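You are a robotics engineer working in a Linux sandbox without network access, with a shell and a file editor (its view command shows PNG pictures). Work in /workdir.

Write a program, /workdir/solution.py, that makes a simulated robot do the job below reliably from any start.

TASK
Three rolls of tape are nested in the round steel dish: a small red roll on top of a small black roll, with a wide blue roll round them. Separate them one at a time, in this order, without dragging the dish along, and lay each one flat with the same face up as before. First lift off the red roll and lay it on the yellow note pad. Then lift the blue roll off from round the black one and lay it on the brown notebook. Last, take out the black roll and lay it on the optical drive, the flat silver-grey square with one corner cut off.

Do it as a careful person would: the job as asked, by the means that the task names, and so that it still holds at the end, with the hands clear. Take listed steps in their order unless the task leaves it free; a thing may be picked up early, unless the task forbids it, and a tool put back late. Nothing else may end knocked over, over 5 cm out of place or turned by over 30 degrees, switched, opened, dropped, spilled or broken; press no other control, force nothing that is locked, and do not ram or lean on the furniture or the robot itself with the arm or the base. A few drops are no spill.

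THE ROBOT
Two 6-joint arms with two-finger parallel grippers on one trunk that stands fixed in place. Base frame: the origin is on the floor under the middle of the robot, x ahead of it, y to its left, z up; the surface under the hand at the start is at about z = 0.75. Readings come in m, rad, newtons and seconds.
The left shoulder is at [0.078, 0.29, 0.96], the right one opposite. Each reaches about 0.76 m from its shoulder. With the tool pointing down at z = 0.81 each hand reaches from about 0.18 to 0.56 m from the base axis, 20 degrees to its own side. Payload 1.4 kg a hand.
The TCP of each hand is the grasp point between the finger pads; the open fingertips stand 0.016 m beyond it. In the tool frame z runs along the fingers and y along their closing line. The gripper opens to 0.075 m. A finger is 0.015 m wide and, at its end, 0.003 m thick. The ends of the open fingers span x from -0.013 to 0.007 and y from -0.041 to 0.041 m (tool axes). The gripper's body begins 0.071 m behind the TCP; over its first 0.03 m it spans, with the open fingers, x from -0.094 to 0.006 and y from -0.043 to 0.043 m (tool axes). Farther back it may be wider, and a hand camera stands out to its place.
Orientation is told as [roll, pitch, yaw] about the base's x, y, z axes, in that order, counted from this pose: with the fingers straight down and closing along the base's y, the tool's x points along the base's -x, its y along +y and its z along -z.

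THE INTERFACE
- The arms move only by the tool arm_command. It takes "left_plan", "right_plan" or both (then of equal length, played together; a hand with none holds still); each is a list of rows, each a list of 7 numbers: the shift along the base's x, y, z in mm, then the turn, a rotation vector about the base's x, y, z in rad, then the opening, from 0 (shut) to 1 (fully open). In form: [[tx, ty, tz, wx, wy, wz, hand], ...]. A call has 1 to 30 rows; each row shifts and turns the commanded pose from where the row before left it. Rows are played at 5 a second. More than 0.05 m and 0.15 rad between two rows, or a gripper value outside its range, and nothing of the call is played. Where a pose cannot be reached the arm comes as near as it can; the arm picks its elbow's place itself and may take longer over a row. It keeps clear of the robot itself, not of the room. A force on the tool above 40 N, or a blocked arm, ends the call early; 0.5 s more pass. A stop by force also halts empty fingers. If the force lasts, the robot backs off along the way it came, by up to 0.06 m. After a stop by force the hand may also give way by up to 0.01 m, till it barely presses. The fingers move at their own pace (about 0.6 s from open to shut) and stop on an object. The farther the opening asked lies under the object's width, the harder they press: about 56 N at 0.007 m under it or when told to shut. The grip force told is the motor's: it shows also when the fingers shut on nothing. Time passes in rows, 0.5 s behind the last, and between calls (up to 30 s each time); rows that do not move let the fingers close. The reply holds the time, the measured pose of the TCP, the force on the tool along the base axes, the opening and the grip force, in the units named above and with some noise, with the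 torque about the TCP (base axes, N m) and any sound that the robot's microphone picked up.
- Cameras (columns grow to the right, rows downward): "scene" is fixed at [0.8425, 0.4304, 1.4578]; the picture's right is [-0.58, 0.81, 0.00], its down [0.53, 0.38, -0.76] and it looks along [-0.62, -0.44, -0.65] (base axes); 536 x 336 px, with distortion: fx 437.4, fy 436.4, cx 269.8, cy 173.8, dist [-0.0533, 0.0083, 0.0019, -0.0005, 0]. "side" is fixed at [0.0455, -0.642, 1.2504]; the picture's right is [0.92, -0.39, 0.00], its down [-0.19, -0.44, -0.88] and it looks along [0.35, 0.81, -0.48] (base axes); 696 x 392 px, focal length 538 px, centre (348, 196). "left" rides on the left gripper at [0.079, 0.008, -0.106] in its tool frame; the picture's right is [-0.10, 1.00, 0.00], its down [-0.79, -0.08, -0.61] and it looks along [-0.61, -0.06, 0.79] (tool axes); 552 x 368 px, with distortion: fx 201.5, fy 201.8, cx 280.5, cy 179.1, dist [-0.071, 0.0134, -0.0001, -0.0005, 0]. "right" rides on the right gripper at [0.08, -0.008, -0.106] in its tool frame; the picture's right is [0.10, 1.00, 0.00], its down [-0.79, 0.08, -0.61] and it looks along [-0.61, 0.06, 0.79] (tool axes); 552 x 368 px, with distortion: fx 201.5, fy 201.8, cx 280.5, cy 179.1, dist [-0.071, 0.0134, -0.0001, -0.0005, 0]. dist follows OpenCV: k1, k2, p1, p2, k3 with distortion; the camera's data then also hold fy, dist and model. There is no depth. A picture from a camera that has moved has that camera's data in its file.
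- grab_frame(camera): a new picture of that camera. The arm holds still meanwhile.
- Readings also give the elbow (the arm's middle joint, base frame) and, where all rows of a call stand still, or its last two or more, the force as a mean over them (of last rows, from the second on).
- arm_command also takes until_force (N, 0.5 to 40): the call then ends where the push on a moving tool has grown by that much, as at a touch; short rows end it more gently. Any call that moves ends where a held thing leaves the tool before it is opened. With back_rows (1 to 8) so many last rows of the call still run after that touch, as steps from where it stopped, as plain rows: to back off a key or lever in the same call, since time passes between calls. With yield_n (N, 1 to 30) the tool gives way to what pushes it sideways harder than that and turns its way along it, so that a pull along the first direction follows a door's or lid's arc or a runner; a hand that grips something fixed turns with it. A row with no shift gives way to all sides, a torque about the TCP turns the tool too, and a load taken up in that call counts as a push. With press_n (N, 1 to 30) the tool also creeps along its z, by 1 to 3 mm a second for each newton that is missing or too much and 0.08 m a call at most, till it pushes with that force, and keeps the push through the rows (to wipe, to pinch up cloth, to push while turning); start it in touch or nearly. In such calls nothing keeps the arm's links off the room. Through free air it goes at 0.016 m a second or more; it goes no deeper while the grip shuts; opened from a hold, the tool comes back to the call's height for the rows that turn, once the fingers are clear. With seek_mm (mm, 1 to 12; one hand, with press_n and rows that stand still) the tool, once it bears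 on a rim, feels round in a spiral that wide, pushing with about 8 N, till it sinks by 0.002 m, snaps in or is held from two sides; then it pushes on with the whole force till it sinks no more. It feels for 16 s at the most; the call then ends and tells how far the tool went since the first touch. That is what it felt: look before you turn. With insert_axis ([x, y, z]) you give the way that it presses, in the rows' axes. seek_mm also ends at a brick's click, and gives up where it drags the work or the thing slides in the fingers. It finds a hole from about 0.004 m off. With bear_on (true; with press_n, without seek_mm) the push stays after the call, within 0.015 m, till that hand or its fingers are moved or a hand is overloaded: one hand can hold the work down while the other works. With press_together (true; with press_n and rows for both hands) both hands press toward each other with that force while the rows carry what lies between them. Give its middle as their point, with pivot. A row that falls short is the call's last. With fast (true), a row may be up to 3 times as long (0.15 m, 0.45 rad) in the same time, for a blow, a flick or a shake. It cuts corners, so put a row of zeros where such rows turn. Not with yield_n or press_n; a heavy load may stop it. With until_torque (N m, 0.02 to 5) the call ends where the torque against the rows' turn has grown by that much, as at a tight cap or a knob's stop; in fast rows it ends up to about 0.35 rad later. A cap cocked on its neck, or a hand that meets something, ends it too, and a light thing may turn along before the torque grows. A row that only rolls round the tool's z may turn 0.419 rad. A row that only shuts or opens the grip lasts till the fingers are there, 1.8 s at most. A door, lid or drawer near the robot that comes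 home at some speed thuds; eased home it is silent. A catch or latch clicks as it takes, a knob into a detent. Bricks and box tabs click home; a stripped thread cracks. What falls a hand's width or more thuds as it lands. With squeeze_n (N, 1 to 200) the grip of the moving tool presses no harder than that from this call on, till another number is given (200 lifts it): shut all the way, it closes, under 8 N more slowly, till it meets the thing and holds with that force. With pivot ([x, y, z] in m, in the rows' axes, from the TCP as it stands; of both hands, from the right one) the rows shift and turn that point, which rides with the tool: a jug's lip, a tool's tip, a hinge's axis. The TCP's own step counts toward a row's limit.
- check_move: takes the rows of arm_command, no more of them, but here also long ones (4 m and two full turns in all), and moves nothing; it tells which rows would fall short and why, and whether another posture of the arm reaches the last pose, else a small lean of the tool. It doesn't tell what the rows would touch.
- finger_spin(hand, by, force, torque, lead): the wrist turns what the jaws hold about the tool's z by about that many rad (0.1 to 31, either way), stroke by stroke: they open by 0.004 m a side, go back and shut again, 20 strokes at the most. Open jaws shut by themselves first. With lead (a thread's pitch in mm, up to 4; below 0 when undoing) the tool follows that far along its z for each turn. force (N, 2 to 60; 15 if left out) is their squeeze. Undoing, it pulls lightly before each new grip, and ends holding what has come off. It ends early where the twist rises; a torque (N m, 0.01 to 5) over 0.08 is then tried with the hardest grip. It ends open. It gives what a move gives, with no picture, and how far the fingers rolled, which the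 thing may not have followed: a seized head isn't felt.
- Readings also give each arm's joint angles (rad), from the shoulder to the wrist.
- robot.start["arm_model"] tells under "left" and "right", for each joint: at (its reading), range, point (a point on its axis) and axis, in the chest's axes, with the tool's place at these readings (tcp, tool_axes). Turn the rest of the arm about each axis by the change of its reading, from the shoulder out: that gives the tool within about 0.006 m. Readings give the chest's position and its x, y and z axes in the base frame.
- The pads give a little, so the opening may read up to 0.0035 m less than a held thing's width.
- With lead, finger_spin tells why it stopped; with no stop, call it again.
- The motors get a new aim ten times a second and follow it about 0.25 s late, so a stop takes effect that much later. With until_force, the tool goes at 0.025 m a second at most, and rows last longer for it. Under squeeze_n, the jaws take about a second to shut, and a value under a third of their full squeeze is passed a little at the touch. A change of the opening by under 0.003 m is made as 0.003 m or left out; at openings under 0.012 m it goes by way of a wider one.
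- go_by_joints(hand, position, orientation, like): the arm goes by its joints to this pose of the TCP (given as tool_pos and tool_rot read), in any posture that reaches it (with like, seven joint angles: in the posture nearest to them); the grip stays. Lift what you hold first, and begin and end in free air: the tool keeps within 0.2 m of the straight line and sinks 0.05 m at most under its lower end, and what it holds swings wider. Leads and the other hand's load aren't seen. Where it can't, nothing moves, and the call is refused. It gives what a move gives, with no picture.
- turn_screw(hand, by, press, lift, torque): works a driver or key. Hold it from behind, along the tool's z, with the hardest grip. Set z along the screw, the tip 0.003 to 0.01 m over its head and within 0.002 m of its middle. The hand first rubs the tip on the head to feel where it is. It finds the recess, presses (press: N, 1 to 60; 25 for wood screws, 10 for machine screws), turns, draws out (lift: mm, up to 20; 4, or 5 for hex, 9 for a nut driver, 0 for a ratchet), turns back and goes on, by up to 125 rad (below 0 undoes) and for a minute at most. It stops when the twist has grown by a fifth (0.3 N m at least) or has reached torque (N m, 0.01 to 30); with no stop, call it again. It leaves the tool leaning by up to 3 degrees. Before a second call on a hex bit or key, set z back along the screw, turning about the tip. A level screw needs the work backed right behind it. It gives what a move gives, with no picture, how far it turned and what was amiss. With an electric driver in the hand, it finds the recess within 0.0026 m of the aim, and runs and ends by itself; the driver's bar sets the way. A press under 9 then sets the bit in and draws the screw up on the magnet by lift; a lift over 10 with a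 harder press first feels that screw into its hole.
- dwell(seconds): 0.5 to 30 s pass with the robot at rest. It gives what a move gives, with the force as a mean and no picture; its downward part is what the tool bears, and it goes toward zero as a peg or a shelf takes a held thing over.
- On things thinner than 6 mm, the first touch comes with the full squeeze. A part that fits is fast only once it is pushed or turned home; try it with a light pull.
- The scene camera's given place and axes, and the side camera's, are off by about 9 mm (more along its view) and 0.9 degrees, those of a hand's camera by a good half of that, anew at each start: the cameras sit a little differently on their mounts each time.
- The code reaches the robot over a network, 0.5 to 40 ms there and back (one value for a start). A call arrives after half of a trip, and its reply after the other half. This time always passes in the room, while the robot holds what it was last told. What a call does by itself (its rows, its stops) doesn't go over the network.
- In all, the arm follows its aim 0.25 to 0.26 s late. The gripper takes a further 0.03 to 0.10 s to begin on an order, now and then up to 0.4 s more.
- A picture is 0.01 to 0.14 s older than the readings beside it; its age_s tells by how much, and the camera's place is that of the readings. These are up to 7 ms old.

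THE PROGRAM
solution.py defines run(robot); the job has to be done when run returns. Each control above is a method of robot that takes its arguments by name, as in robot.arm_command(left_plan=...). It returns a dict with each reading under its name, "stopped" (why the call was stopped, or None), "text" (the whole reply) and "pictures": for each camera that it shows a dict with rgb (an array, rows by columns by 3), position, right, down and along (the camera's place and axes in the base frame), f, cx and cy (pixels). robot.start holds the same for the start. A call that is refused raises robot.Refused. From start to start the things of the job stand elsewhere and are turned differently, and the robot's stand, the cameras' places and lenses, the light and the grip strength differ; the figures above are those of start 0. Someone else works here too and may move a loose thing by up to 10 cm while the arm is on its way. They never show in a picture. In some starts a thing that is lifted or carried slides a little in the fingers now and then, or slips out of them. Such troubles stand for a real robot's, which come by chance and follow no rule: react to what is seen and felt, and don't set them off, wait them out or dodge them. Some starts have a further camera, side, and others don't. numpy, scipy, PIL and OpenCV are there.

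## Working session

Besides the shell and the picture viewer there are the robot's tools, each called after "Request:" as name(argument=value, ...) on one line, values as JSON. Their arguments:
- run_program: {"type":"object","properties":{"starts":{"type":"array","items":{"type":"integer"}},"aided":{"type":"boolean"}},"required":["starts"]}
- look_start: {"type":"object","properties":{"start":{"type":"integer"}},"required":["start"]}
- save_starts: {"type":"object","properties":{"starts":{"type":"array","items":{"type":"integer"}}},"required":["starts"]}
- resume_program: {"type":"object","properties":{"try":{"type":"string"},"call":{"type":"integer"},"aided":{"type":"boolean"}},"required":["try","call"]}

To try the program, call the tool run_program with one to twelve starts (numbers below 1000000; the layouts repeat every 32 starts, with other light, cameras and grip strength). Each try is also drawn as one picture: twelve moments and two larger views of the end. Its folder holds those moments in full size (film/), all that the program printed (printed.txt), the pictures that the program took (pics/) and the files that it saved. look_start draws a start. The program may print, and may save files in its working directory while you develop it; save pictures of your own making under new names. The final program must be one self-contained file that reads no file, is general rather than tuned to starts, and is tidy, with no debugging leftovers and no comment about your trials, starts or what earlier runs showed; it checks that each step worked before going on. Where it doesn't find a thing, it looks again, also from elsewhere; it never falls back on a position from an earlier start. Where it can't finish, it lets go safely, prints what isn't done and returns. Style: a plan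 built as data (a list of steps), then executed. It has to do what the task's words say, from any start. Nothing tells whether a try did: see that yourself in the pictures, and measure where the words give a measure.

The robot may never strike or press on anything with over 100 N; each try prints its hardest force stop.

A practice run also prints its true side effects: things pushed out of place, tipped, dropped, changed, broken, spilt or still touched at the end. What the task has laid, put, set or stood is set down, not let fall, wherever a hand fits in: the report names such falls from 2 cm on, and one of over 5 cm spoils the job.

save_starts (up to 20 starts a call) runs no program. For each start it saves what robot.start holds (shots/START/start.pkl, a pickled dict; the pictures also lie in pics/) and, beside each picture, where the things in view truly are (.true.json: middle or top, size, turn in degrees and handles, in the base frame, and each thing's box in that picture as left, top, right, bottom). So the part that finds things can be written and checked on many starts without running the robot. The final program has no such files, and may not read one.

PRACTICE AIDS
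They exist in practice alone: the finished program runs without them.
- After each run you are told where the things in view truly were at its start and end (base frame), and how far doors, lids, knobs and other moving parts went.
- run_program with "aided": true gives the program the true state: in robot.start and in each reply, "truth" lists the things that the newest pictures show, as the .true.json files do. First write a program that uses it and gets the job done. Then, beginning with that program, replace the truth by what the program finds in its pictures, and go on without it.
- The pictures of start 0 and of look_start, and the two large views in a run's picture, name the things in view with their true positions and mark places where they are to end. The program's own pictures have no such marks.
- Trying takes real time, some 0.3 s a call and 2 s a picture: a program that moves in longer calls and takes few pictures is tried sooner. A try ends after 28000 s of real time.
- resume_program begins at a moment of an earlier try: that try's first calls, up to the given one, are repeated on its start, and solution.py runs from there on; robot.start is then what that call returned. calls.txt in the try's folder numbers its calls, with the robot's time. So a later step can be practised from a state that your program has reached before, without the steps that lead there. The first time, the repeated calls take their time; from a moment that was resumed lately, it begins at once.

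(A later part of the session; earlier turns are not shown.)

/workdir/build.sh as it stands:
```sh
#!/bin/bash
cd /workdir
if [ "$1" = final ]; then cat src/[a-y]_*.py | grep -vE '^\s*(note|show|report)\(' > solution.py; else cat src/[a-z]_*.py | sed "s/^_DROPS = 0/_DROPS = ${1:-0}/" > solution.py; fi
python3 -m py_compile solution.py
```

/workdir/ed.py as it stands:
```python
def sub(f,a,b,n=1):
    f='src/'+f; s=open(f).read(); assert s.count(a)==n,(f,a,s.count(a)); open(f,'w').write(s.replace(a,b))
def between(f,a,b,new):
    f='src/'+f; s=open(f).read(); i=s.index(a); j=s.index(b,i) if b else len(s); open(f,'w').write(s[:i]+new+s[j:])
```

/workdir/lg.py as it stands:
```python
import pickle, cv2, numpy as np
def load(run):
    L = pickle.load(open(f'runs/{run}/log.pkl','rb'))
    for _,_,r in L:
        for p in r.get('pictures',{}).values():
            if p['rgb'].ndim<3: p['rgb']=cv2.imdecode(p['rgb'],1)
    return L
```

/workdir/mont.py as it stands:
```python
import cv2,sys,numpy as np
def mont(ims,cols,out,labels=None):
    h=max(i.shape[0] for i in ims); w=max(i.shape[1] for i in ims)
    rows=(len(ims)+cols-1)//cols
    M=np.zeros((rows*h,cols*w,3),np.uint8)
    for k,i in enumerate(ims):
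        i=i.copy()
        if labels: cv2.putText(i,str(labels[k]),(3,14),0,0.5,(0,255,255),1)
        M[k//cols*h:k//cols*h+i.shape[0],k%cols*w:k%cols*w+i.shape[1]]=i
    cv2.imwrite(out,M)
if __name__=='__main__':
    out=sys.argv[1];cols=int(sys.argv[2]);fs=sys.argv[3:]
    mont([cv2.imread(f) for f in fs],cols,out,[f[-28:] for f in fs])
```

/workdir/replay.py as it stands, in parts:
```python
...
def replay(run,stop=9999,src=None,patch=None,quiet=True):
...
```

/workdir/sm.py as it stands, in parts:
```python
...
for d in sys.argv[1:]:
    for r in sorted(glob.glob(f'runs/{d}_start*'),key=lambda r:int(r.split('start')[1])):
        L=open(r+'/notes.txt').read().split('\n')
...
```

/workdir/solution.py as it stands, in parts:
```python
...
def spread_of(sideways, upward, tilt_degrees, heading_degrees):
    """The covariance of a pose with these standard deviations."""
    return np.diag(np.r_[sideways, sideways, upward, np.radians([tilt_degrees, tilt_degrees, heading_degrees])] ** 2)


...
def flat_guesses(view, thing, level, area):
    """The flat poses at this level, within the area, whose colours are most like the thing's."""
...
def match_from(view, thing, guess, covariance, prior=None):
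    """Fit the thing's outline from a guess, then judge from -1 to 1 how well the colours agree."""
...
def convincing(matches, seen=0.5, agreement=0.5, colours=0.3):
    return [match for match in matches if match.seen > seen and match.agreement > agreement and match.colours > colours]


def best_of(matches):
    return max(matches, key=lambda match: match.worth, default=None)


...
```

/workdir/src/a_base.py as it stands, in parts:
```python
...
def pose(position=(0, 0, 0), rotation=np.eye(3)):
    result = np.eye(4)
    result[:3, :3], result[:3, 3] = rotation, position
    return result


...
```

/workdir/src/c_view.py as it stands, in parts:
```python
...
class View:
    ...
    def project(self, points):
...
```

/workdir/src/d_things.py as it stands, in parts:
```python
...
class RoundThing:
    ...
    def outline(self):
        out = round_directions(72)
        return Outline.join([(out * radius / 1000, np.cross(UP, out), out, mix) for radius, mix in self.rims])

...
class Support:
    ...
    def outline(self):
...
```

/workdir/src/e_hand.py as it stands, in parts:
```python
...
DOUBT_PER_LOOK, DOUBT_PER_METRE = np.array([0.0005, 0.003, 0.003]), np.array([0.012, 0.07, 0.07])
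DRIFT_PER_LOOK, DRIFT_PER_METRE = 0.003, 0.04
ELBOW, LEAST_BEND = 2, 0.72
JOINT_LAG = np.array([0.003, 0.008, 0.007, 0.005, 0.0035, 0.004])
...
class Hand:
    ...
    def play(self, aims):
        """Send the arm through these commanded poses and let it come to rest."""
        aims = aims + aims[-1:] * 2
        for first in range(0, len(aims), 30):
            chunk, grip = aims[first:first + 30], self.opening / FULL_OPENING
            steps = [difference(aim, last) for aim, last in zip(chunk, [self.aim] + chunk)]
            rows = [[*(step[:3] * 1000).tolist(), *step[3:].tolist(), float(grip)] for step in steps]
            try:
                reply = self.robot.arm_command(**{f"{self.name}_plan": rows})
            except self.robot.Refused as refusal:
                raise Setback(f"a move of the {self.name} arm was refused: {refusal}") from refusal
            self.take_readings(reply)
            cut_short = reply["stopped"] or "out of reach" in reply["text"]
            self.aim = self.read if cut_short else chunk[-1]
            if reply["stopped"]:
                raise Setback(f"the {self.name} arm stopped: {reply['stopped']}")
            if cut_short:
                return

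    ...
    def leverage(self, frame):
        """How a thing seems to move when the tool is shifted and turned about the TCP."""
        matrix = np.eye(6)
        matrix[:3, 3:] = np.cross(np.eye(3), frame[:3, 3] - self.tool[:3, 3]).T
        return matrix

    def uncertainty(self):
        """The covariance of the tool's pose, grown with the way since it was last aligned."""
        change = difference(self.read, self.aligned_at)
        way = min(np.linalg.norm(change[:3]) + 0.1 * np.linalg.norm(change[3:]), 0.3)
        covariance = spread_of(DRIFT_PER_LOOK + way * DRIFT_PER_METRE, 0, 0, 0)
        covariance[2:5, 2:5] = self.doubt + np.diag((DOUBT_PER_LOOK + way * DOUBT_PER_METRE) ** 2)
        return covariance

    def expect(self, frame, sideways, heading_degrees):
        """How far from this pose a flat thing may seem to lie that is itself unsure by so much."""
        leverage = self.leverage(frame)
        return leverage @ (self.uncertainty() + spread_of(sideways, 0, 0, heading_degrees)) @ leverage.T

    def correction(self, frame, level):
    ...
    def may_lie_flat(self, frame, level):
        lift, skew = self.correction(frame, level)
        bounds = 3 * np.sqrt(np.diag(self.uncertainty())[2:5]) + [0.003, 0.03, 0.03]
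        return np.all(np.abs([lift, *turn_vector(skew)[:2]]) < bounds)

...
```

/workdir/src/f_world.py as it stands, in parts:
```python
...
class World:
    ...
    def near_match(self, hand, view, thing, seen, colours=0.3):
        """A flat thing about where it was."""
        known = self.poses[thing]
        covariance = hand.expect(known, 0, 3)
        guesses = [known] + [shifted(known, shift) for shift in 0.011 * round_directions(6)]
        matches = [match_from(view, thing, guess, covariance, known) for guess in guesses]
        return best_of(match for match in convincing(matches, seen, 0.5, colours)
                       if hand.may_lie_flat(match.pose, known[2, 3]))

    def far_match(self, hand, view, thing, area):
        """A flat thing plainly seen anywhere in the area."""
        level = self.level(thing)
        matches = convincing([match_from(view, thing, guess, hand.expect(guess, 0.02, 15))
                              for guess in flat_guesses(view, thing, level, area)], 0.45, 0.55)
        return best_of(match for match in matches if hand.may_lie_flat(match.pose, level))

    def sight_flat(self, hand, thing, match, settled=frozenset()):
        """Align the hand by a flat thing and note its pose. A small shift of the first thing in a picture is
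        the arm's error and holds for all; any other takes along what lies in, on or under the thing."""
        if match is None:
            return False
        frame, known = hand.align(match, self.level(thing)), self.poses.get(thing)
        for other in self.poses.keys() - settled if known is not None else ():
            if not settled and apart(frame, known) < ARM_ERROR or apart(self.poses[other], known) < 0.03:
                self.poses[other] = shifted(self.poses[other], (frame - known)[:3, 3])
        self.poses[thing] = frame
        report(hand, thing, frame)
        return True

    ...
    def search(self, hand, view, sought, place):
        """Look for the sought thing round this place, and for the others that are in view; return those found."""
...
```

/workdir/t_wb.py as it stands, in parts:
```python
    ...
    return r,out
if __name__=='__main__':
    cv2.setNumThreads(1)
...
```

View /workdir/v/m.png

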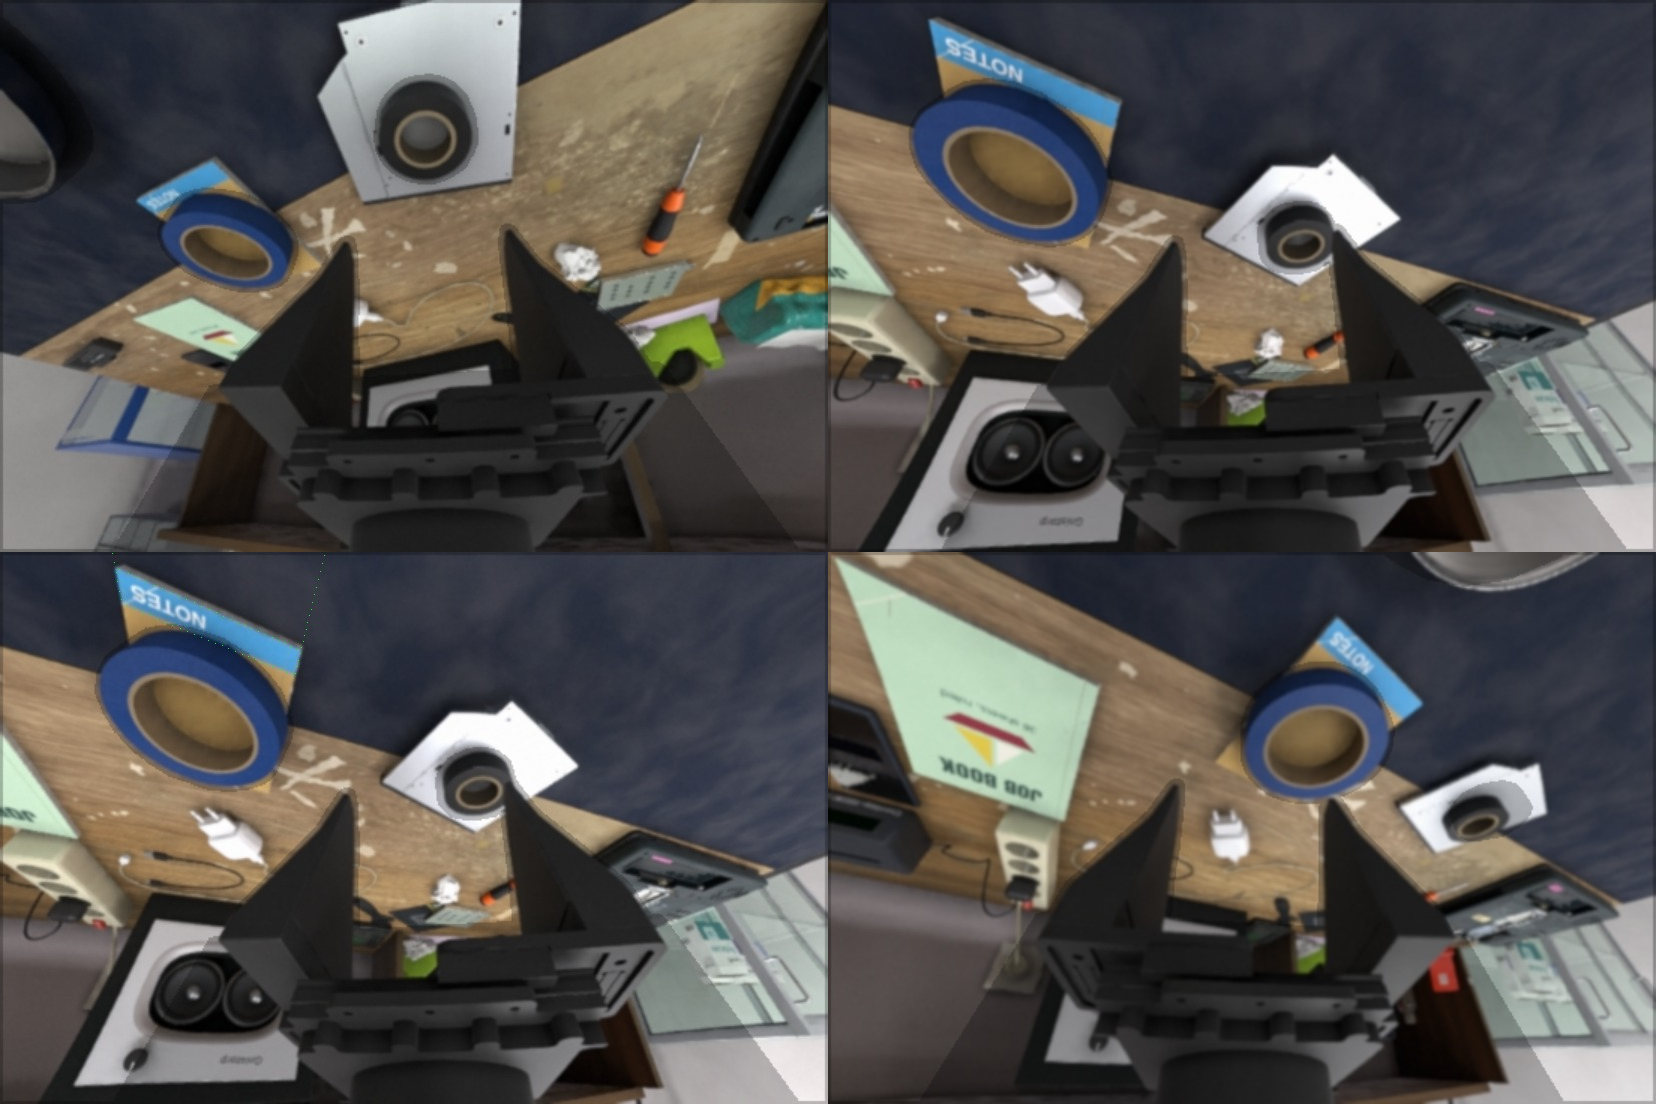

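```bash
cd /workdir && cat dbg.py replay.py; awk '$1>=140 && $1<=232' runs/026_start19/notes.txt | grep -A1 -E 'see brown|on blue' | cut -c1-150 | tail -40
```

```text
from replay import *
from mont import mont
import sys
ims=[]
for a in sys.argv[1:]:
    run,n,*nm=a.split(':'); n=int(n); out=[]
    def patch(G):
        mf=G['match_from']
        def m(view,thing,guess,cov,*pr):
            r=mf(view,thing,guess,cov,*pr)
            if G['F'].i==n: out.append((view,view.pose.copy(),view.free.copy(),thing,guess,r))
            return r
        G['match_from']=m
    G=replay(run,n,patch=patch)
    th=[o[3] for o in out if not nm or nm[0] in o[3].name][-1]; out=[o for o in out if o[3] is th]; view=out[0][0]; view.pose=out[0][1]
    im=cv2.resize((view.rgb[...,::-1]*(.75+.25*out[0][2][...,None])).astype(np.uint8),None,fx=1.4,fy=1.4)
    best=max(out,key=lambda o:o[5].worth)
    for col,f in (((0,0,255),out[0][4]),((255,0,255),best[5].pose),((0,255,0),out[0][5].pose)):
        for p in view.project(G['carry'](f,th.outline.points)): cv2.circle(im,tuple(np.round((p+.5)*1.4-.5).astype(int).tolist()),0,col,-1)
    ims.append(im); print(a,th.name,[np.round([r.seen,r.agreement,r.colours],2).tolist() for *_,r in out][:8])
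mont(ims,2,'v/m.png',sys.argv[1:])
import sys,os
from lg import *
class End(Exception): pass
class Fake:
    class Refused(Exception): pass
    def __init__(s,L,stop): s.L=L; s.i=0; s.start=L[0][2]; s.stop=stop
    def __getattr__(s,name):
        def call(**k):
            s.i+=1
            if s.i>=len(s.L) or s.i>s.stop: raise End()
            assert s.L[s.i][0]==name,(s.i,s.L[s.i][0],name)
            return s.L[s.i][2]
        return call
def replay(run,stop=9999,src=None,patch=None,quiet=True):
    G={'__name__':'replay'}
    import types; m=types.ModuleType('replay'); sys.modules['replay']=m; G=m.__dict__
    exec(compile(open(src or f'runs/{run}/solution.py').read(),src or f'runs/{run}/solution.py','exec'),G)
    if quiet: G['_NOTES']=open('/dev/null','w')
    F=Fake(load(run),stop); G['F']=F
    if patch: patch(G)
    try: G['run'](F)
    except End: pass
    return G
156   see brown notebook [0.97 0.93 0.82]
156     at [0.557, -0.092, 0.758] tilt 0 err [ 6.9 -6.   1. ] r lift -2.6 skew [-0.59  1.72] sd [2.2 0.3 0.4] elbow 1.47
--
158 on blue roll [266.65 -33.34  17.63]
158 grip blue roll right side -1 lean 15 swing 0 depth 0.015 cost 3.626
--
180   see brown notebook [1.   0.91 0.81]
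180     at [0.544, -0.08, 0.758] tilt 0 err [-5.8  5.8  1. ] r lift -3.0 skew [-1.85  1.19] sd [1.1 0.6 0.4] elbow 1.03
--
182   see brown notebook [0.58 0.79 0.86]
182     at [0.551, -0.085, 0.758] tilt 0 err [1.1 1.1 1. ] r lift -2.8 skew [-1.69  1.28] sd [1.6 0.8 0.9] elbow 0.87
--
187   see brown notebook [0.55 0.74 0.86]
187     at [0.552, -0.085, 0.758] tilt 0 err [1.6 1.5 1. ] r lift -2.8 skew [-1.64  1.3 ] sd [1.6 0.8 0.9] elbow 0.89
--
192   see brown notebook [0.55 0.73 0.87]
192     at [0.55, -0.082, 0.758] tilt 0 err [0.4 3.5 1. ] r lift -2.6 skew [-1.64  1.29] sd [1.6 0.8 0.9] elbow 0.90
--
194   see brown notebook [0.44 0.6  0.87]
194     at [0.551, -0.084, 0.758] tilt 0 err [0.9 1.9 1. ] r lift -2.5 skew [-1.55  1.32] sd [1.3 0.7 0.7] elbow 0.81
--
200   see brown notebook [0.47 0.93 0.75]
200     at [0.549, -0.082, 0.758] tilt 0 err [-1.3  3.5  1. ] r lift -3.9 skew [-1.95  1.41] sd [1.3 0.6 0.5] elbow 1.02
--
200 on blue roll [ 0.79 -1.42 25.  ]
203   see steel dish [0.36 0.65 0.52]
--
205   see brown notebook [0.32 0.97 0.86]
205     at [0.547, -0.09, 0.758] tilt 0 err [-2.7 -4.4  1. ] r lift -5.1 skew [-2.36  0.76] sd [1.6 0.5 0.5] elbow 1.96
--
210   see brown notebook None
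210   see optical drive None
```

```bash
cd /workdir && cat > t_nb.py <<'E'
from replay import *
import numpy as np, sys
np.set_printoptions(precision=3,suppress=True,linewidth=160)
run=sys.argv[1]; calls=[int(a) for a in sys.argv[2:]]
def patch(G):
    W=G['World']; nm=W.near_match
    def near(self,hand,view,thing,seen,colours=0.3):
        r=nm(self,hand,view,thing,seen,colours)
        if G['F'].i in calls and 'brown' in thing.name:
            known=self.poses[thing]; cov=hand.expect(known,0,3)
            print(G['F'].i,'known',known[:3,3],np.degrees(np.arctan2(known[1,0],known[0,0])).round(1),'sd',np.sqrt(np.diag(cov)), r is not None)
            for g in [known]+[G['shifted'](known,s) for s in 0.011*G['round_directions'](6)]:
                m=G['match_from'](view,thing,g,cov,known)
                print('   ',np.array([m.seen,m.agreement,m.colours]),m.pose[:3,3],np.degrees(np.arctan2(m.pose[1,0],m.pose[0,0])).round(1),hand.may_lie_flat(m.pose,known[2,3]))
        return r
    W.near_match=near
replay(run,max(calls),patch=patch)
E
python3 t_nb.py 026_start19 200 205 210 284 287 289; awk '$1>=200 && $1<=215' runs/026_start19/notes.txt | cut -c1-150
```

```text
Setback in 'lay the blue roll on the brown notebook': the blue roll is not where it was
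Setback in 'lay the blue roll on the brown notebook': the right arm stopped: stopped in row 11 (right hand): the held thing left the tool; the commanded pose is now the measured one
200 known [ 0.55 -0.08  0.76] -98.6 sd [0.   0.   0.   0.01 0.01 0.05] True
    [0.47 0.93 0.75] [ 0.55 -0.08  0.76] -98.0 True
    [0.47 0.93 0.75] [ 0.55 -0.08  0.76] -98.1 True
    [0.47 0.93 0.75] [ 0.55 -0.08  0.76] -98.1 True
    [0.47 0.93 0.75] [ 0.55 -0.08  0.76] -98.1 True
    [0.47 0.93 0.75] [ 0.55 -0.08  0.76] -98.1 True
    [0.47 0.93 0.75] [ 0.55 -0.08  0.76] -98.1 True
    [0.47 0.93 0.75] [ 0.55 -0.08  0.76] -98.1 True
205 known [ 0.55 -0.09  0.76] -98.1 sd [0.   0.01 0.   0.01 0.01 0.05] True
    [0.32 0.97 0.86] [ 0.55 -0.09  0.76] -98.2 True
    [0.32 0.97 0.86] [ 0.55 -0.09  0.76] -98.2 True
    [0.32 0.97 0.86] [ 0.55 -0.09  0.76] -98.2 True
    [0.32 0.97 0.86] [ 0.55 -0.09  0.76] -98.2 True
    [0.32 0.97 0.86] [ 0.55 -0.09  0.76] -98.2 True
    [0.32 0.97 0.86] [ 0.55 -0.09  0.76] -98.2 True
    [0.32 0.96 0.86] [ 0.55 -0.09  0.76] -98.2 True
210 known [ 0.54 -0.09  0.76] -98.2 sd [0.   0.01 0.   0.01 0.01 0.05] False
    [0.28 0.44 0.66] [ 0.55 -0.09  0.76] -98.6 True
    [0.28 0.43 0.66] [ 0.55 -0.09  0.76] -98.6 True
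    [0.37 0.42 0.73] [ 0.54 -0.09  0.76] -96.7 True
    [0.37 0.43 0.73] [ 0.54 -0.09  0.76] -96.7 True
    [0.34 0.29 0.81] [ 0.54 -0.09  0.76] -98.7 True
    [0.34 0.28 0.81] [ 0.54 -0.09  0.76] -98.7 True
    [0.28 0.43 0.66] [ 0.55 -0.09  0.76] -98.6 True
284 known [ 0.56 -0.09  0.76] -97.7 sd [0.01 0.   0.   0.01 0.01 0.05] False
    [0.4  0.38 0.78] [ 0.56 -0.09  0.76] -97.5 True
    [0.33 0.22 0.35] [ 0.57 -0.09  0.76] -95.7 True
    [0.43 0.44 0.68] [ 0.56 -0.09  0.76] -97.2 True
    [0.49 0.42 0.66] [ 0.56 -0.09  0.76] -98.2 True
    [0.49 0.35 0.69] [ 0.56 -0.09  0.76] -98.9 True
    [0.49 0.35 0.69] [ 0.56 -0.09  0.76] -98.9 True
    [0.4  0.39 0.78] [ 0.56 -0.09  0.76] -97.5 True
287 known [ 0.56 -0.09  0.76] -97.7 sd [0.01 0.01 0.   0.01 0.01 0.05] False
    [0.4  0.37 0.66] [ 0.56 -0.1   0.76] -97.6 True
    [0.4  0.1  0.38] [ 0.56 -0.09  0.76] -95.9 True
    [0.4  0.36 0.66] [ 0.56 -0.1   0.76] -97.6 True
    [0.46 0.35 0.62] [ 0.55 -0.1   0.76] -99.0 True
    [0.47 0.35 0.62] [ 0.55 -0.1   0.76] -99.0 True
    [0.4  0.36 0.66] [ 0.56 -0.1   0.76] -97.6 True
    [0.4  0.36 0.66] [ 0.56 -0.1   0.76] -97.6 True
289 known [ 0.56 -0.09  0.76] -97.7 sd [0.01 0.01 0.   0.01 0.01 0.05] False
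    [0.4  0.38 0.65] [ 0.56 -0.1   0.76] -97.6 True
    [0.4  0.37 0.65] [ 0.56 -0.1   0.76] -97.6 True
    [0.4  0.38 0.65] [ 0.56 -0.1   0.76] -97.6 True
    [0.47 0.35 0.61] [ 0.55 -0.1   0.76] -99.0 True
    [0.47 0.33 0.61] [ 0.55 -0.1   0.76] -99.0 True
    [0.4  0.37 0.65] [ 0.56 -0.1   0.76] -97.6 True
    [0.4  0.37 0.65] [ 0.56 -0.1   0.76] -97.6 True
200   see blue roll [1.   0.84 0.88]
200     at [0.547, -0.083, 0.783] tilt 0 err [-0.9  4.  -0.5] r lift -3.7 skew [-1.88  1.34] sd [1.  0.5 0.5] elbow 1.02
200   see brown notebook [0.47 0.93 0.75]
200     at [0.549, -0.082, 0.758] tilt 0 err [-1.3  3.5  1. ] r lift -3.9 skew [-1.95  1.41] sd [1.3 0.6 0.5] elbow 1.02
200   see optical drive [1.   0.61 0.86]
200     at [0.542, 0.143, 0.763] tilt 0 err [7.7 9.3 0.5] r lift -3.7 skew [-1.47  0.84] sd [1.8 0.4 0.5] elbow 1.02
200 on blue roll [ 0.79 -1.42 25.  ]
203   see steel dish [0.36 0.65 0.52]
203     at [0.342, -0.111, 0.792] tilt 0 err [-7.7  9.7 -0. ] r lift -4.2 skew [-1.46  0.63] sd [4.3 1.4 1.3] elbow 0.92
203   see optical drive [1.   0.95 0.98]
203     at [0.532, 0.136, 0.763] tilt 0 err [-1.7  2.4  0.5] r lift -1.3 skew [-2.66  0.42] sd [1.5 0.4 0.5] elbow 0.92
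205   see black roll [1.   0.9  0.95]
205     at [0.348, -0.119, 0.783] tilt 0 err [-1.6  2.2  0.5] r lift -5.2 skew [-2.82  0.8 ] sd [1.4 1.1 1.1] elbow 1.96
205   see blue roll [0.36 0.75 0.81]
205     at [0.546, -0.091, 0.783] tilt 0 err [-2.1 -3.9 -0.5] r lift -5.1 skew [-2.35  0.64] sd [2.  0.6 0.5] elbow 1.96
205   see steel dish [0.97 0.91 0.73]
205     at [0.348, -0.118, 0.792] tilt 0 err [-1.5  3.3 -0. ] r lift -4.9 skew [-2.31  0.73] sd [0.8 0.5 0.5] elbow 1.96
205   see brown notebook [0.32 0.97 0.86]
205     at [0.547, -0.09, 0.758] tilt 0 err [-2.7 -4.4  1. ] r lift -5.1 skew [-2.36  0.76] sd [1.6 0.5 0.5] elbow 1.96
205 on black roll [-296.85   97.44   20.  ]
205 grip black roll left side 0 lean 15 swing 0 depth 0.014 cost 2.541
210   see black roll [0.86 0.92 0.92]
210     at [0.346, -0.134, 0.783] tilt 0 err [ -3.9 -13.3   0.5] l lift -9.9 skew [2.74 1.  ] sd [2.8 1.2 1.3] elbow 1.17
210   see blue roll [0.55 0.76 0.87]
210     at [0.544, -0.091, 0.783] tilt 0 err [-4.5 -4.4 -0.5] l lift -7.9 skew [3.13 0.97] sd [2.2 0.8 0.4] elbow 1.17
210   see steel dish [0.89 0.82 0.64]
210     at [0.346, -0.133, 0.792] tilt 0 err [ -4.1 -12.3  -0. ] l lift -8.3 skew [3.39 1.05] sd [1.7 0.7 0.5] elbow 1.17
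210   see brown notebook None
210   see optical drive None
210 grip black roll left side 0 lean 15 swing 0 depth 0.014 cost 2.599
213   see black roll [1.   0.98 0.96]
213     at [0.341, -0.134, 0.783] tilt 0 err [ -8.8 -12.8   0.5] l lift -11.4 skew [3.75 1.  ] sd [0.7 0.6 0.6] elbow 1.03
```

```bash
cd /workdir && cat > t_nb2.py <<'E'
from replay import *
import numpy as np, sys, cv2
np.set_printoptions(precision=3,suppress=True,linewidth=160)
run=sys.argv[1]; calls=[int(a) for a in sys.argv[2:]]; ims=[]
def patch(G):
    W=G['World']; nm=W.near_match
    def near(self,hand,view,thing,seen,colours=0.3):
        r=nm(self,hand,view,thing,seen,colours)
        if G['F'].i in calls and 'brown' in thing.name:
            known=self.poses[thing]; cov=hand.expect(known,0,3)
            m=G['match_from'](view,thing,known,cov,known)
            w=G['best_of'](G['match_from'](view,thing,G['nudged'](known,np.r_[0,0,0,0,0,a]),hand.expect(known,0.02,15)) for a in np.radians([-10,-5,0,5,10]))
            print(G['F'].i,np.array([w.seen,w.agreement,w.colours]),G['difference'](w.pose,known)*[1000,1000,1000,57.3,57.3,57.3],G['difference'](m.pose,known)*[1000,1000,1000,57.3,57.3,57.3])
            z=4; im=cv2.resize((view.rgb[...,::-1]*(.75+.25*view.free[...,None])).astype(np.uint8),None,fx=z,fy=z)
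            for col,f in (((0,0,255),known),((0,255,0),m.pose),((255,0,255),w.pose)):
                P=view.project(G['carry'](f,thing.outline.points))
                for p in P: cv2.circle(im,tuple(np.round((p+.5)*z-.5).astype(int).tolist()),1,col,-1)
            c=np.clip((P.mean(0)*z).astype(int),380,[im.shape[1]-380,im.shape[0]-380]); ims.append(im[c[1]-380:c[1]+380,c[0]-380:c[0]+380])
        return r
    W.near_match=near
replay(run,max(calls),patch=patch)
cv2.imwrite('v/m.png',np.hstack(ims))
E
python3 t_nb2.py 026_start19 284 287
```

```text
Setback in 'lay the blue roll on the brown notebook': the blue roll is not where it was
Setback in 'lay the blue roll on the brown notebook': the right arm stopped: stopped in row 11 (right hand): the held thing left the tool; the commanded pose is now the measured one
284 [0.43 0.94 0.87] [-0.99  1.58 -0.35 -0.04  0.18  3.8 ] [ 0.53 -0.89  1.   -0.2   0.03  0.2 ]
287 [0.45 0.86 0.76] [-1.4   2.12  0.33 -0.08  0.06  3.92] [ 0.33 -1.25  0.38 -0.12  0.01  0.13]
```

View /workdir/v/m.png

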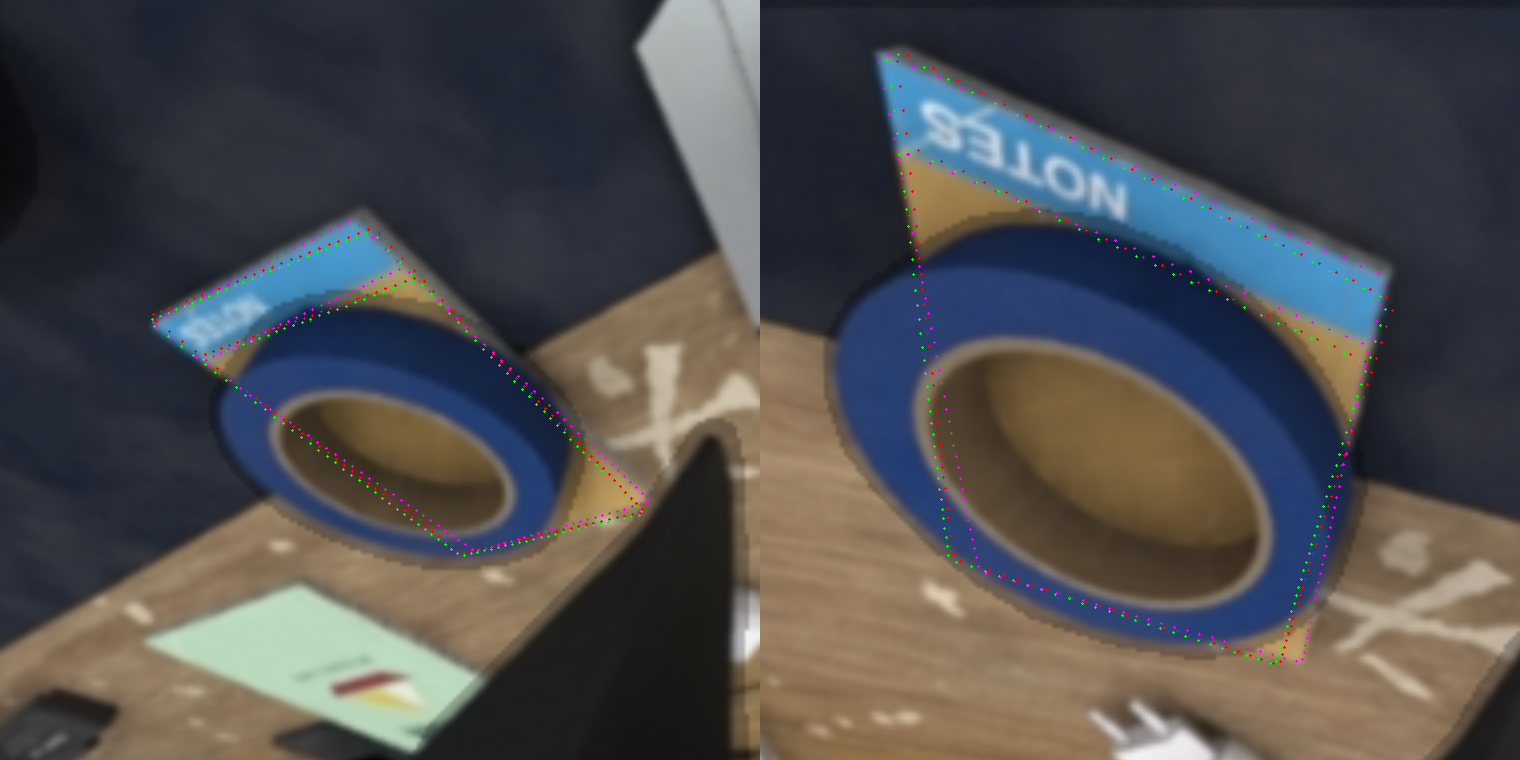

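```bash
cd /workdir && python3 - <<'E'
from ed import *
sub('e_hand.py','''        return leverage @ (self.uncertainty() + spread_of(sideways, 0, 0, heading_degrees)) @ leverage.T
''','''        return leverage @ self.uncertainty() @ leverage.T + spread_of(sideways, 0, 0, heading_degrees)
''')
sub('e_hand.py','covariance = spread_of(DRIFT_PER_LOOK + way * DRIFT_PER_METRE, 0, 0, 0)','covariance = spread_of(DRIFT_PER_LOOK + way * DRIFT_PER_METRE, 0, 0, HEADING_DOUBT_DEGREES)')
sub('e_hand.py','DRIFT_PER_LOOK, DRIFT_PER_METRE = 0.003, 0.04\n','DRIFT_PER_LOOK, DRIFT_PER_METRE, HEADING_DOUBT_DEGREES = 0.003, 0.04, 3\n')
between('f_world.py','    def far_match(','    def sight_flat(','''    def far_match(self, hand, view, thing, area):
        """A flat thing anywhere in the area, if most of it shows at its likeliest place."""
        level = self.level(thing)
        matches = convincing([match_from(view, thing, guess, hand.expect(guess, 0.02, 15))
                              for guess in flat_guesses(view, thing, level, area)], 0.2, 0.55)
        best = best_of(match for match in matches if hand.may_lie_flat(match.pose, level))
        return best if best and best.seen > 0.45 else None

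''')
E
./build.sh -99; cat > t_cmp.py <<'E'
from replay import *
import sys,glob,io,re,numpy as np,contextlib
from multiprocessing import Pool
def one(run):
    out=io.StringIO()
    src=re.sub(r'\n_DROPS = -?\d+', re.search(r'\n_DROPS = -?\d+',open(f'runs/{run}/solution.py').read()).group(0), open('solution.py').read())
    open(f'/tmp/{run}.py','w').write(src)
    def patch(G): G['_NOTES']=out
    try:
        with contextlib.redirect_stdout(io.StringIO()): replay(run,src=f'/tmp/{run}.py',patch=patch,quiet=False)
    except AssertionError: pass
    def parse(t):
        d={}
        for l in t.split('\n'):
            m=re.match(r'(\d+)   see (\w+) \S+(?: pad)? (None|\[.*\])',l)
            if m: d[int(m[1]),m[2]]=None if m[3]=='None' else np.array(m[3][1:-1].split(),float)
        return d
    a,b=parse(open(f'runs/{run}/notes.txt').read()),parse(out.getvalue())
    ks=[k for k in a if k in b]
    lost=[(k,a[k]) for k in ks if a[k] is not None and b[k] is None]; won=[(k,b[k]) for k in ks if a[k] is None and b[k] is not None]
    d=[b[k][1]-a[k][1] for k in ks if a[k] is not None and b[k] is not None]
    return f'{run} upto {max(k[0] for k in b)}/{max(k[0] for k in a)} n {len(ks)} dagree {np.mean(d):.3f} min {np.min(d):.2f} lost {lost} won {[k for k,_ in won]}'
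if __name__=='__main__':
    runs=[r[5:] for d in sys.argv[1:] for r in sorted(glob.glob(f'runs/{d}_start*'))]
    with Pool(4) as p:
        for l in p.imap(one,runs): print(l)
E
nproc; timeout 550 python3 t_cmp.py 026 024 2>&1 | cut -c1-400
```

```text
2
026_start12 upto 272/272 n 167 dagree 0.001 min -0.01 lost [] won []
026_start19 upto 94/343 n 54 dagree 0.002 min -0.01 lost [] won []
026_start2 upto 62/263 n 47 dagree 0.001 min -0.01 lost [] won []
026_start23 upto 135/263 n 92 dagree 0.001 min -0.12 lost [] won []
026_start28 upto 244/244 n 159 dagree 0.004 min -0.05 lost [] won []
026_start9 upto 151/303 n 108 dagree 0.001 min -0.02 lost [] won []
024_start32 upto 177/177 n 117 dagree 0.002 min -0.01 lost [] won []
024_start34 upto 152/152 n 121 dagree 0.001 min -0.05 lost [((48, 'brown'), array([0.84, 0.95, 0.61])), ((93, 'optical'), array([0.88, 0.7 , 0.93]))] won []
024_start35 upto 142/142 n 114 dagree 0.002 min -0.02 lost [] won []
024_start36 upto 134/134 n 102 dagree 0.003 min -0.03 lost [] won [(15, 'yellow')]
024_start38 upto 130/146 n 102 dagree -0.000 min -0.05 lost [] won []
024_start39 upto 85/161 n 75 dagree 0.000 min -0.02 lost [] won []
```

```bash
cd /workdir && awk '$1==48 || $1==93' runs/024_start34/notes.txt | cut -c1-150; cat > t_nb3.py <<'E'
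from replay import *
import numpy as np, sys, cv2
np.set_printoptions(precision=3,suppress=True,linewidth=160)
run=sys.argv[1]; want=[(int(a.split(':')[0]),a.split(':')[1]) for a in sys.argv[2:]]
def patch(G):
    mf=G['match_from']
    def m(view,thing,guess,cov,*pr):
        r=mf(view,thing,guess,cov,*pr)
        if any(G['F'].i==n and s in thing.name for n,s in want):
            print(G['F'].i,thing.name,'near' if pr else 'far',np.array([r.seen,r.agreement,r.colours,r.worth]),r.pose[:3,3].round(3).tolist(),'d',(G['difference'](r.pose,guess)*[1000,1000,1000,57.3,57.3,57.3]).round(1))
        return r
    G['match_from']=m
print('new'); replay(run,max(n for n,_ in want),src=f'/tmp/{run}.py',patch=patch)
print('old'); replay(run,max(n for n,_ in want),patch=patch)
E
python3 t_nb3.py 024_start34 48:brown 93:optical
```

```text
48   see black roll [1.   0.86 0.96]
48     at [0.4, -0.127, 0.783] tilt 0 err [-0.   3.3  0.5] r lift -4.2 skew [0.88 0.82] sd [1.  0.9 0.8] elbow 1.52
48   see blue roll [0.88 0.82 0.98]
48     at [0.4, -0.126, 0.789] tilt 0 err [0.3 3.9 0.5] r lift -2.8 skew [0.73 0.95] sd [0.5 0.5 0.5] elbow 1.52
48   see steel dish [0.68 0.9  0.69]
48     at [0.4, -0.126, 0.792] tilt 0 err [0.4 3.7 0. ] r lift -3.6 skew [0.54 0.89] sd [0.9 0.6 0.6] elbow 1.52
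48   see yellow note pad None
48   see brown notebook [0.84 0.95 0.61]
48     at [0.593, -0.029, 0.758] tilt 0 err [-6.5  7.9  1. ] r lift -4.1 skew [0.25 1.24] sd [2.  0.5 0.4] elbow 1.52
48 on blue roll [-55.5  208.87  31.  ]
48 grip blue roll right side -1 lean 30 swing 0 depth 0.015 cost 7.045
48 DEV MOVE line_up blue roll [-44.56  -9.84   0.  ]
93   see blue roll [0.98 0.81 0.9 ]
93     at [0.6, -0.024, 0.783] tilt 0 err [-0.8 12.4 -0.5] r lift -4.2 skew [0.06 1.6 ] sd [1.3 0.4 0.4] elbow 0.92
93   see steel dish [0.38 0.96 0.66]
93     at [0.404, -0.124, 0.792] tilt 0 err [3.6 5.6 0. ] r lift -4.4 skew [0.03 1.65] sd [1.5 0.6 0.5] elbow 0.92
93   see brown notebook [0.34 0.95 0.91]
93     at [0.598, -0.025, 0.758] tilt 0 err [-1.7 11.9  1. ] r lift -4.8 skew [0.2  1.74] sd [1.4 0.6 0.4] elbow 0.92
93   see optical drive [0.88 0.7  0.93]
93     at [0.528, 0.136, 0.763] tilt 0 err [-6.4 13.9  0.5] r lift -4.3 skew [0.46 1.55] sd [1.8 0.4 0.4] elbow 0.92
93 on blue roll [ 1.11 -2.18 25.  ]
new
48 brown notebook near [ 0.74  0.02 -0.27  0.01] [0.545, -0.017, 0.758] d [-1.5  0.8 -0.3 -0.   0.1  0.6]
48 brown notebook near [ 0.74  0.02 -0.27  0.  ] [0.546, -0.017, 0.758] d [-12.    0.6  -0.2  -0.    0.    0.4]
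48 brown notebook near [ 0.74  0.02 -0.26  0.  ] [0.547, -0.017, 0.758] d [-5.4 -9.1  0.3  0.1 -0.1 -0.1]
48 brown notebook near [ 0.74  0.02 -0.27  0.01] [0.545, -0.017, 0.758] d [ 4.1 -8.7 -0.3 -0.   0.1  0.5]
48 brown notebook near [ 0.74  0.02 -0.27  0.  ] [0.546, -0.018, 0.758] d [10.6  0.2 -0.1 -0.   0.   0.2]
48 brown notebook near [ 0.74  0.02 -0.27  0.01] [0.545, -0.017, 0.758] d [ 4.2 10.3 -0.2 -0.   0.1  0.5]
48 brown notebook near [ 0.74  0.02 -0.27  0.  ] [0.546, -0.017, 0.758] d [-6.4  9.9 -0.3 -0.   0.1  0.4]
Setback in 'lay the blue roll on the brown notebook': the blue roll is not where it was
93 optical drive near [0.74 0.15 0.31 0.04] [0.488, 0.147, 0.762] d [ 2.7 -0.8 -0.6 -0.1 -0.  -0.1]
93 optical drive near [0.74 0.15 0.31 0.04] [0.488, 0.147, 0.762] d [-8.3 -0.8 -0.6 -0.1 -0.  -0.1]
93 optical drive near [0.74 0.15 0.31 0.04] [0.488, 0.147, 0.762] d [ -2.8 -10.3  -0.5  -0.1  -0.1  -0.2]
93 optical drive near [0.74 0.14 0.31 0.04] [0.489, 0.147, 0.762] d [  8.3 -10.3  -0.5  -0.1  -0.1  -0.2]
93 optical drive near [0.74 0.15 0.31 0.04] [0.488, 0.147, 0.762] d [13.7 -0.8 -0.6 -0.1 -0.1 -0.1]
93 optical drive near [0.74 0.15 0.31 0.04] [0.489, 0.147, 0.762] d [ 8.3  8.7 -0.5 -0.1 -0.1 -0.2]
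93 optical drive near [0.74 0.15 0.31 0.04] [0.489, 0.147, 0.762] d [-2.7  8.8 -0.5 -0.1 -0.1 -0.1]
old
48 brown notebook near [0.84 0.95 0.61 0.54] [0.594, -0.029, 0.76] d [ 0.1  4.5  2.   0.3 -0.3  0.7]
48 brown notebook near [0.84 0.95 0.61 0.54] [0.594, -0.029, 0.76] d [-10.9   4.5   2.1   0.3  -0.4   0.7]
48 brown notebook near [0.84 0.95 0.61 0.54] [0.594, -0.029, 0.76] d [-5.4 -5.1  2.1  0.3 -0.4  0.7]
48 brown notebook near [0.84 0.95 0.61 0.54] [0.594, -0.029, 0.76] d [ 5.6 -5.   2.   0.3 -0.4  0.7]
48 brown notebook near [0.84 0.95 0.61 0.54] [0.594, -0.029, 0.76] d [11.1  4.5  2.1  0.3 -0.4  0.7]
48 brown notebook near [0.84 0.95 0.61 0.54] [0.594, -0.029, 0.76] d [ 5.6 14.   2.1  0.3 -0.4  0.7]
48 brown notebook near [0.84 0.95 0.61 0.54] [0.594, -0.029, 0.76] d [-5.4 14.   2.   0.3 -0.3  0.7]
Setback in 'lay the blue roll on the brown notebook': the blue roll is not where it was
93 optical drive near [0.88 0.7  0.93 0.61] [0.527, 0.135, 0.762] d [-5.1 -1.2 -1.4 -0.3  0.2  0.9]
93 optical drive near [0.83 0.36 0.8  0.26] [0.537, 0.134, 0.763] d [-6.6 -3.   0.2  0.2 -0.  -1.5]
93 optical drive near [0.88 0.7  0.93 0.61] [0.527, 0.135, 0.762] d [-10.7 -10.7  -1.4  -0.3   0.2   0.9]
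93 optical drive near [0.88 0.7  0.93 0.61] [0.527, 0.135, 0.762] d [  0.3 -10.8  -1.4  -0.3   0.2   0.9]
93 optical drive near [0.88 0.7  0.93 0.61] [0.527, 0.135, 0.762] d [ 5.9 -1.2 -1.4 -0.3  0.2  0.9]
93 optical drive near [0.88 0.7  0.93 0.61] [0.527, 0.135, 0.762] d [ 0.4  8.3 -1.4 -0.3  0.2  0.9]
93 optical drive near [0.88 0.7  0.93 0.61] [0.527, 0.135, 0.762] d [-10.7   8.3  -1.4  -0.3   0.2   0.9]
```

```bash
cd /workdir && python3 - <<'E' > /tmp/new.txt
from replay import *
import sys
def patch(G): G['_NOTES']=sys.stdout
replay('024_start34',48,src='/tmp/024_start34.py',patch=patch,quiet=False)
E
grep -vE 'held|miss|down|shut' /tmp/new.txt | cut -c1-110 > /tmp/a; awk '$1<=48' runs/024_start34/notes.txt | grep -vE 'held|miss|down|shut' | cut -c1-110 > /tmp/b; diff <(grep -E 'see|MOVE' /tmp/a| cut -c1-40 | sed 's/\[.*//') <(grep -E 'see|MOVE' /tmp/b | cut -c1-40| sed 's/\[.*//'); grep -E -A1 'MOVE|see (yellow|brown)' /tmp/a | head -70
```

```text
42c42,43
< 48   see brown notebook None
---
> 48   see yellow note pad None
> 48   see brown notebook 
11   see yellow note pad [1.   0.82 0.81]
11   see brown notebook [1.   0.71 0.84]
11   see optical drive [1.   0.59 0.91]
--
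13   see yellow note pad [1.   0.83 0.99]
13     at [0.42, -0.302, 0.76] tilt 0 err [-1.4 -1.1 -0. ] r lift -0.8 skew [0.35 1.77] sd [1.3 0.5 0.5] elbow
--
15   see yellow note pad [1.   0.74 0.99]
15     at [0.426, -0.295, 0.76] tilt 0 err [5.1 6.1 0. ] r lift -3.5 skew [0.24 1.4 ] sd [1.5 0.4 0.6] elbow 1
--
29   see yellow note pad [1.   0.99 0.96]
29     at [0.425, -0.299, 0.76] tilt 0 err [3.7 2.5 0. ] r lift -2.6 skew [0.5  1.28] sd [0.8 0.3 0.4] elbow 1
29   see brown notebook [0.23 0.94 0.89]
29     at [0.599, -0.026, 0.758] tilt 0 err [-1.  11.3  1. ] r lift -1.2 skew [0.95 0.74] sd [1.5 0.5 0.6] elb
--
31   see yellow note pad [0.63 0.94 0.93]
31     at [0.425, -0.301, 0.76] tilt 0 err [4.  0.1 0. ] r lift -1.6 skew [0.95 0.65] sd [1.  0.8 0.8] elbow 1
--
33   see yellow note pad [0.63 0.93 1.  ]
33     at [0.422, -0.303, 0.76] tilt 0 err [ 1.1 -1.7  0. ] r lift -1.2 skew [1.09 0.61] sd [0.6 0.5 0.7] elbo
--
35   see yellow note pad [0.59 0.95 0.97]
35     at [0.421, -0.303, 0.76] tilt 0 err [ 0.5 -1.9  0. ] r lift -1.2 skew [1.13 0.66] sd [0.5 0.4 0.7] elbo
--
37   see yellow note pad [0.59 0.95 0.94]
37     at [0.421, -0.301, 0.76] tilt 0 err [ 0.4  0.1 -0. ] r lift -1.1 skew [1.19 0.75] sd [0.5 0.4 0.6] elbo
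--
43   see yellow note pad [0.67 0.86 0.99]
43     at [0.423, -0.302, 0.76] tilt 0 err [ 2.1 -0.7  0. ] r lift -2.9 skew [0.85 1.15] sd [1.1 0.5 0.6] elbo
--
46   see brown notebook [0.98 0.97 0.89]
46     at [0.594, -0.033, 0.758] tilt 0 err [-6.  4.  1.] r lift -3.1 skew [0.84 0.81] sd [1.9 0.5 0.3] elbow 
46 DEV MOVE locate blue roll [56.08 -4.01  0.  ]
48   see black roll [1.   0.87 0.96]
--
48   see brown notebook None
48 on blue roll [-78.26 164.5   31.  ]
--
48 DEV MOVE line_up blue roll [-44.56  -9.84   0.  ]
48 Traceback (most recent call last):
```

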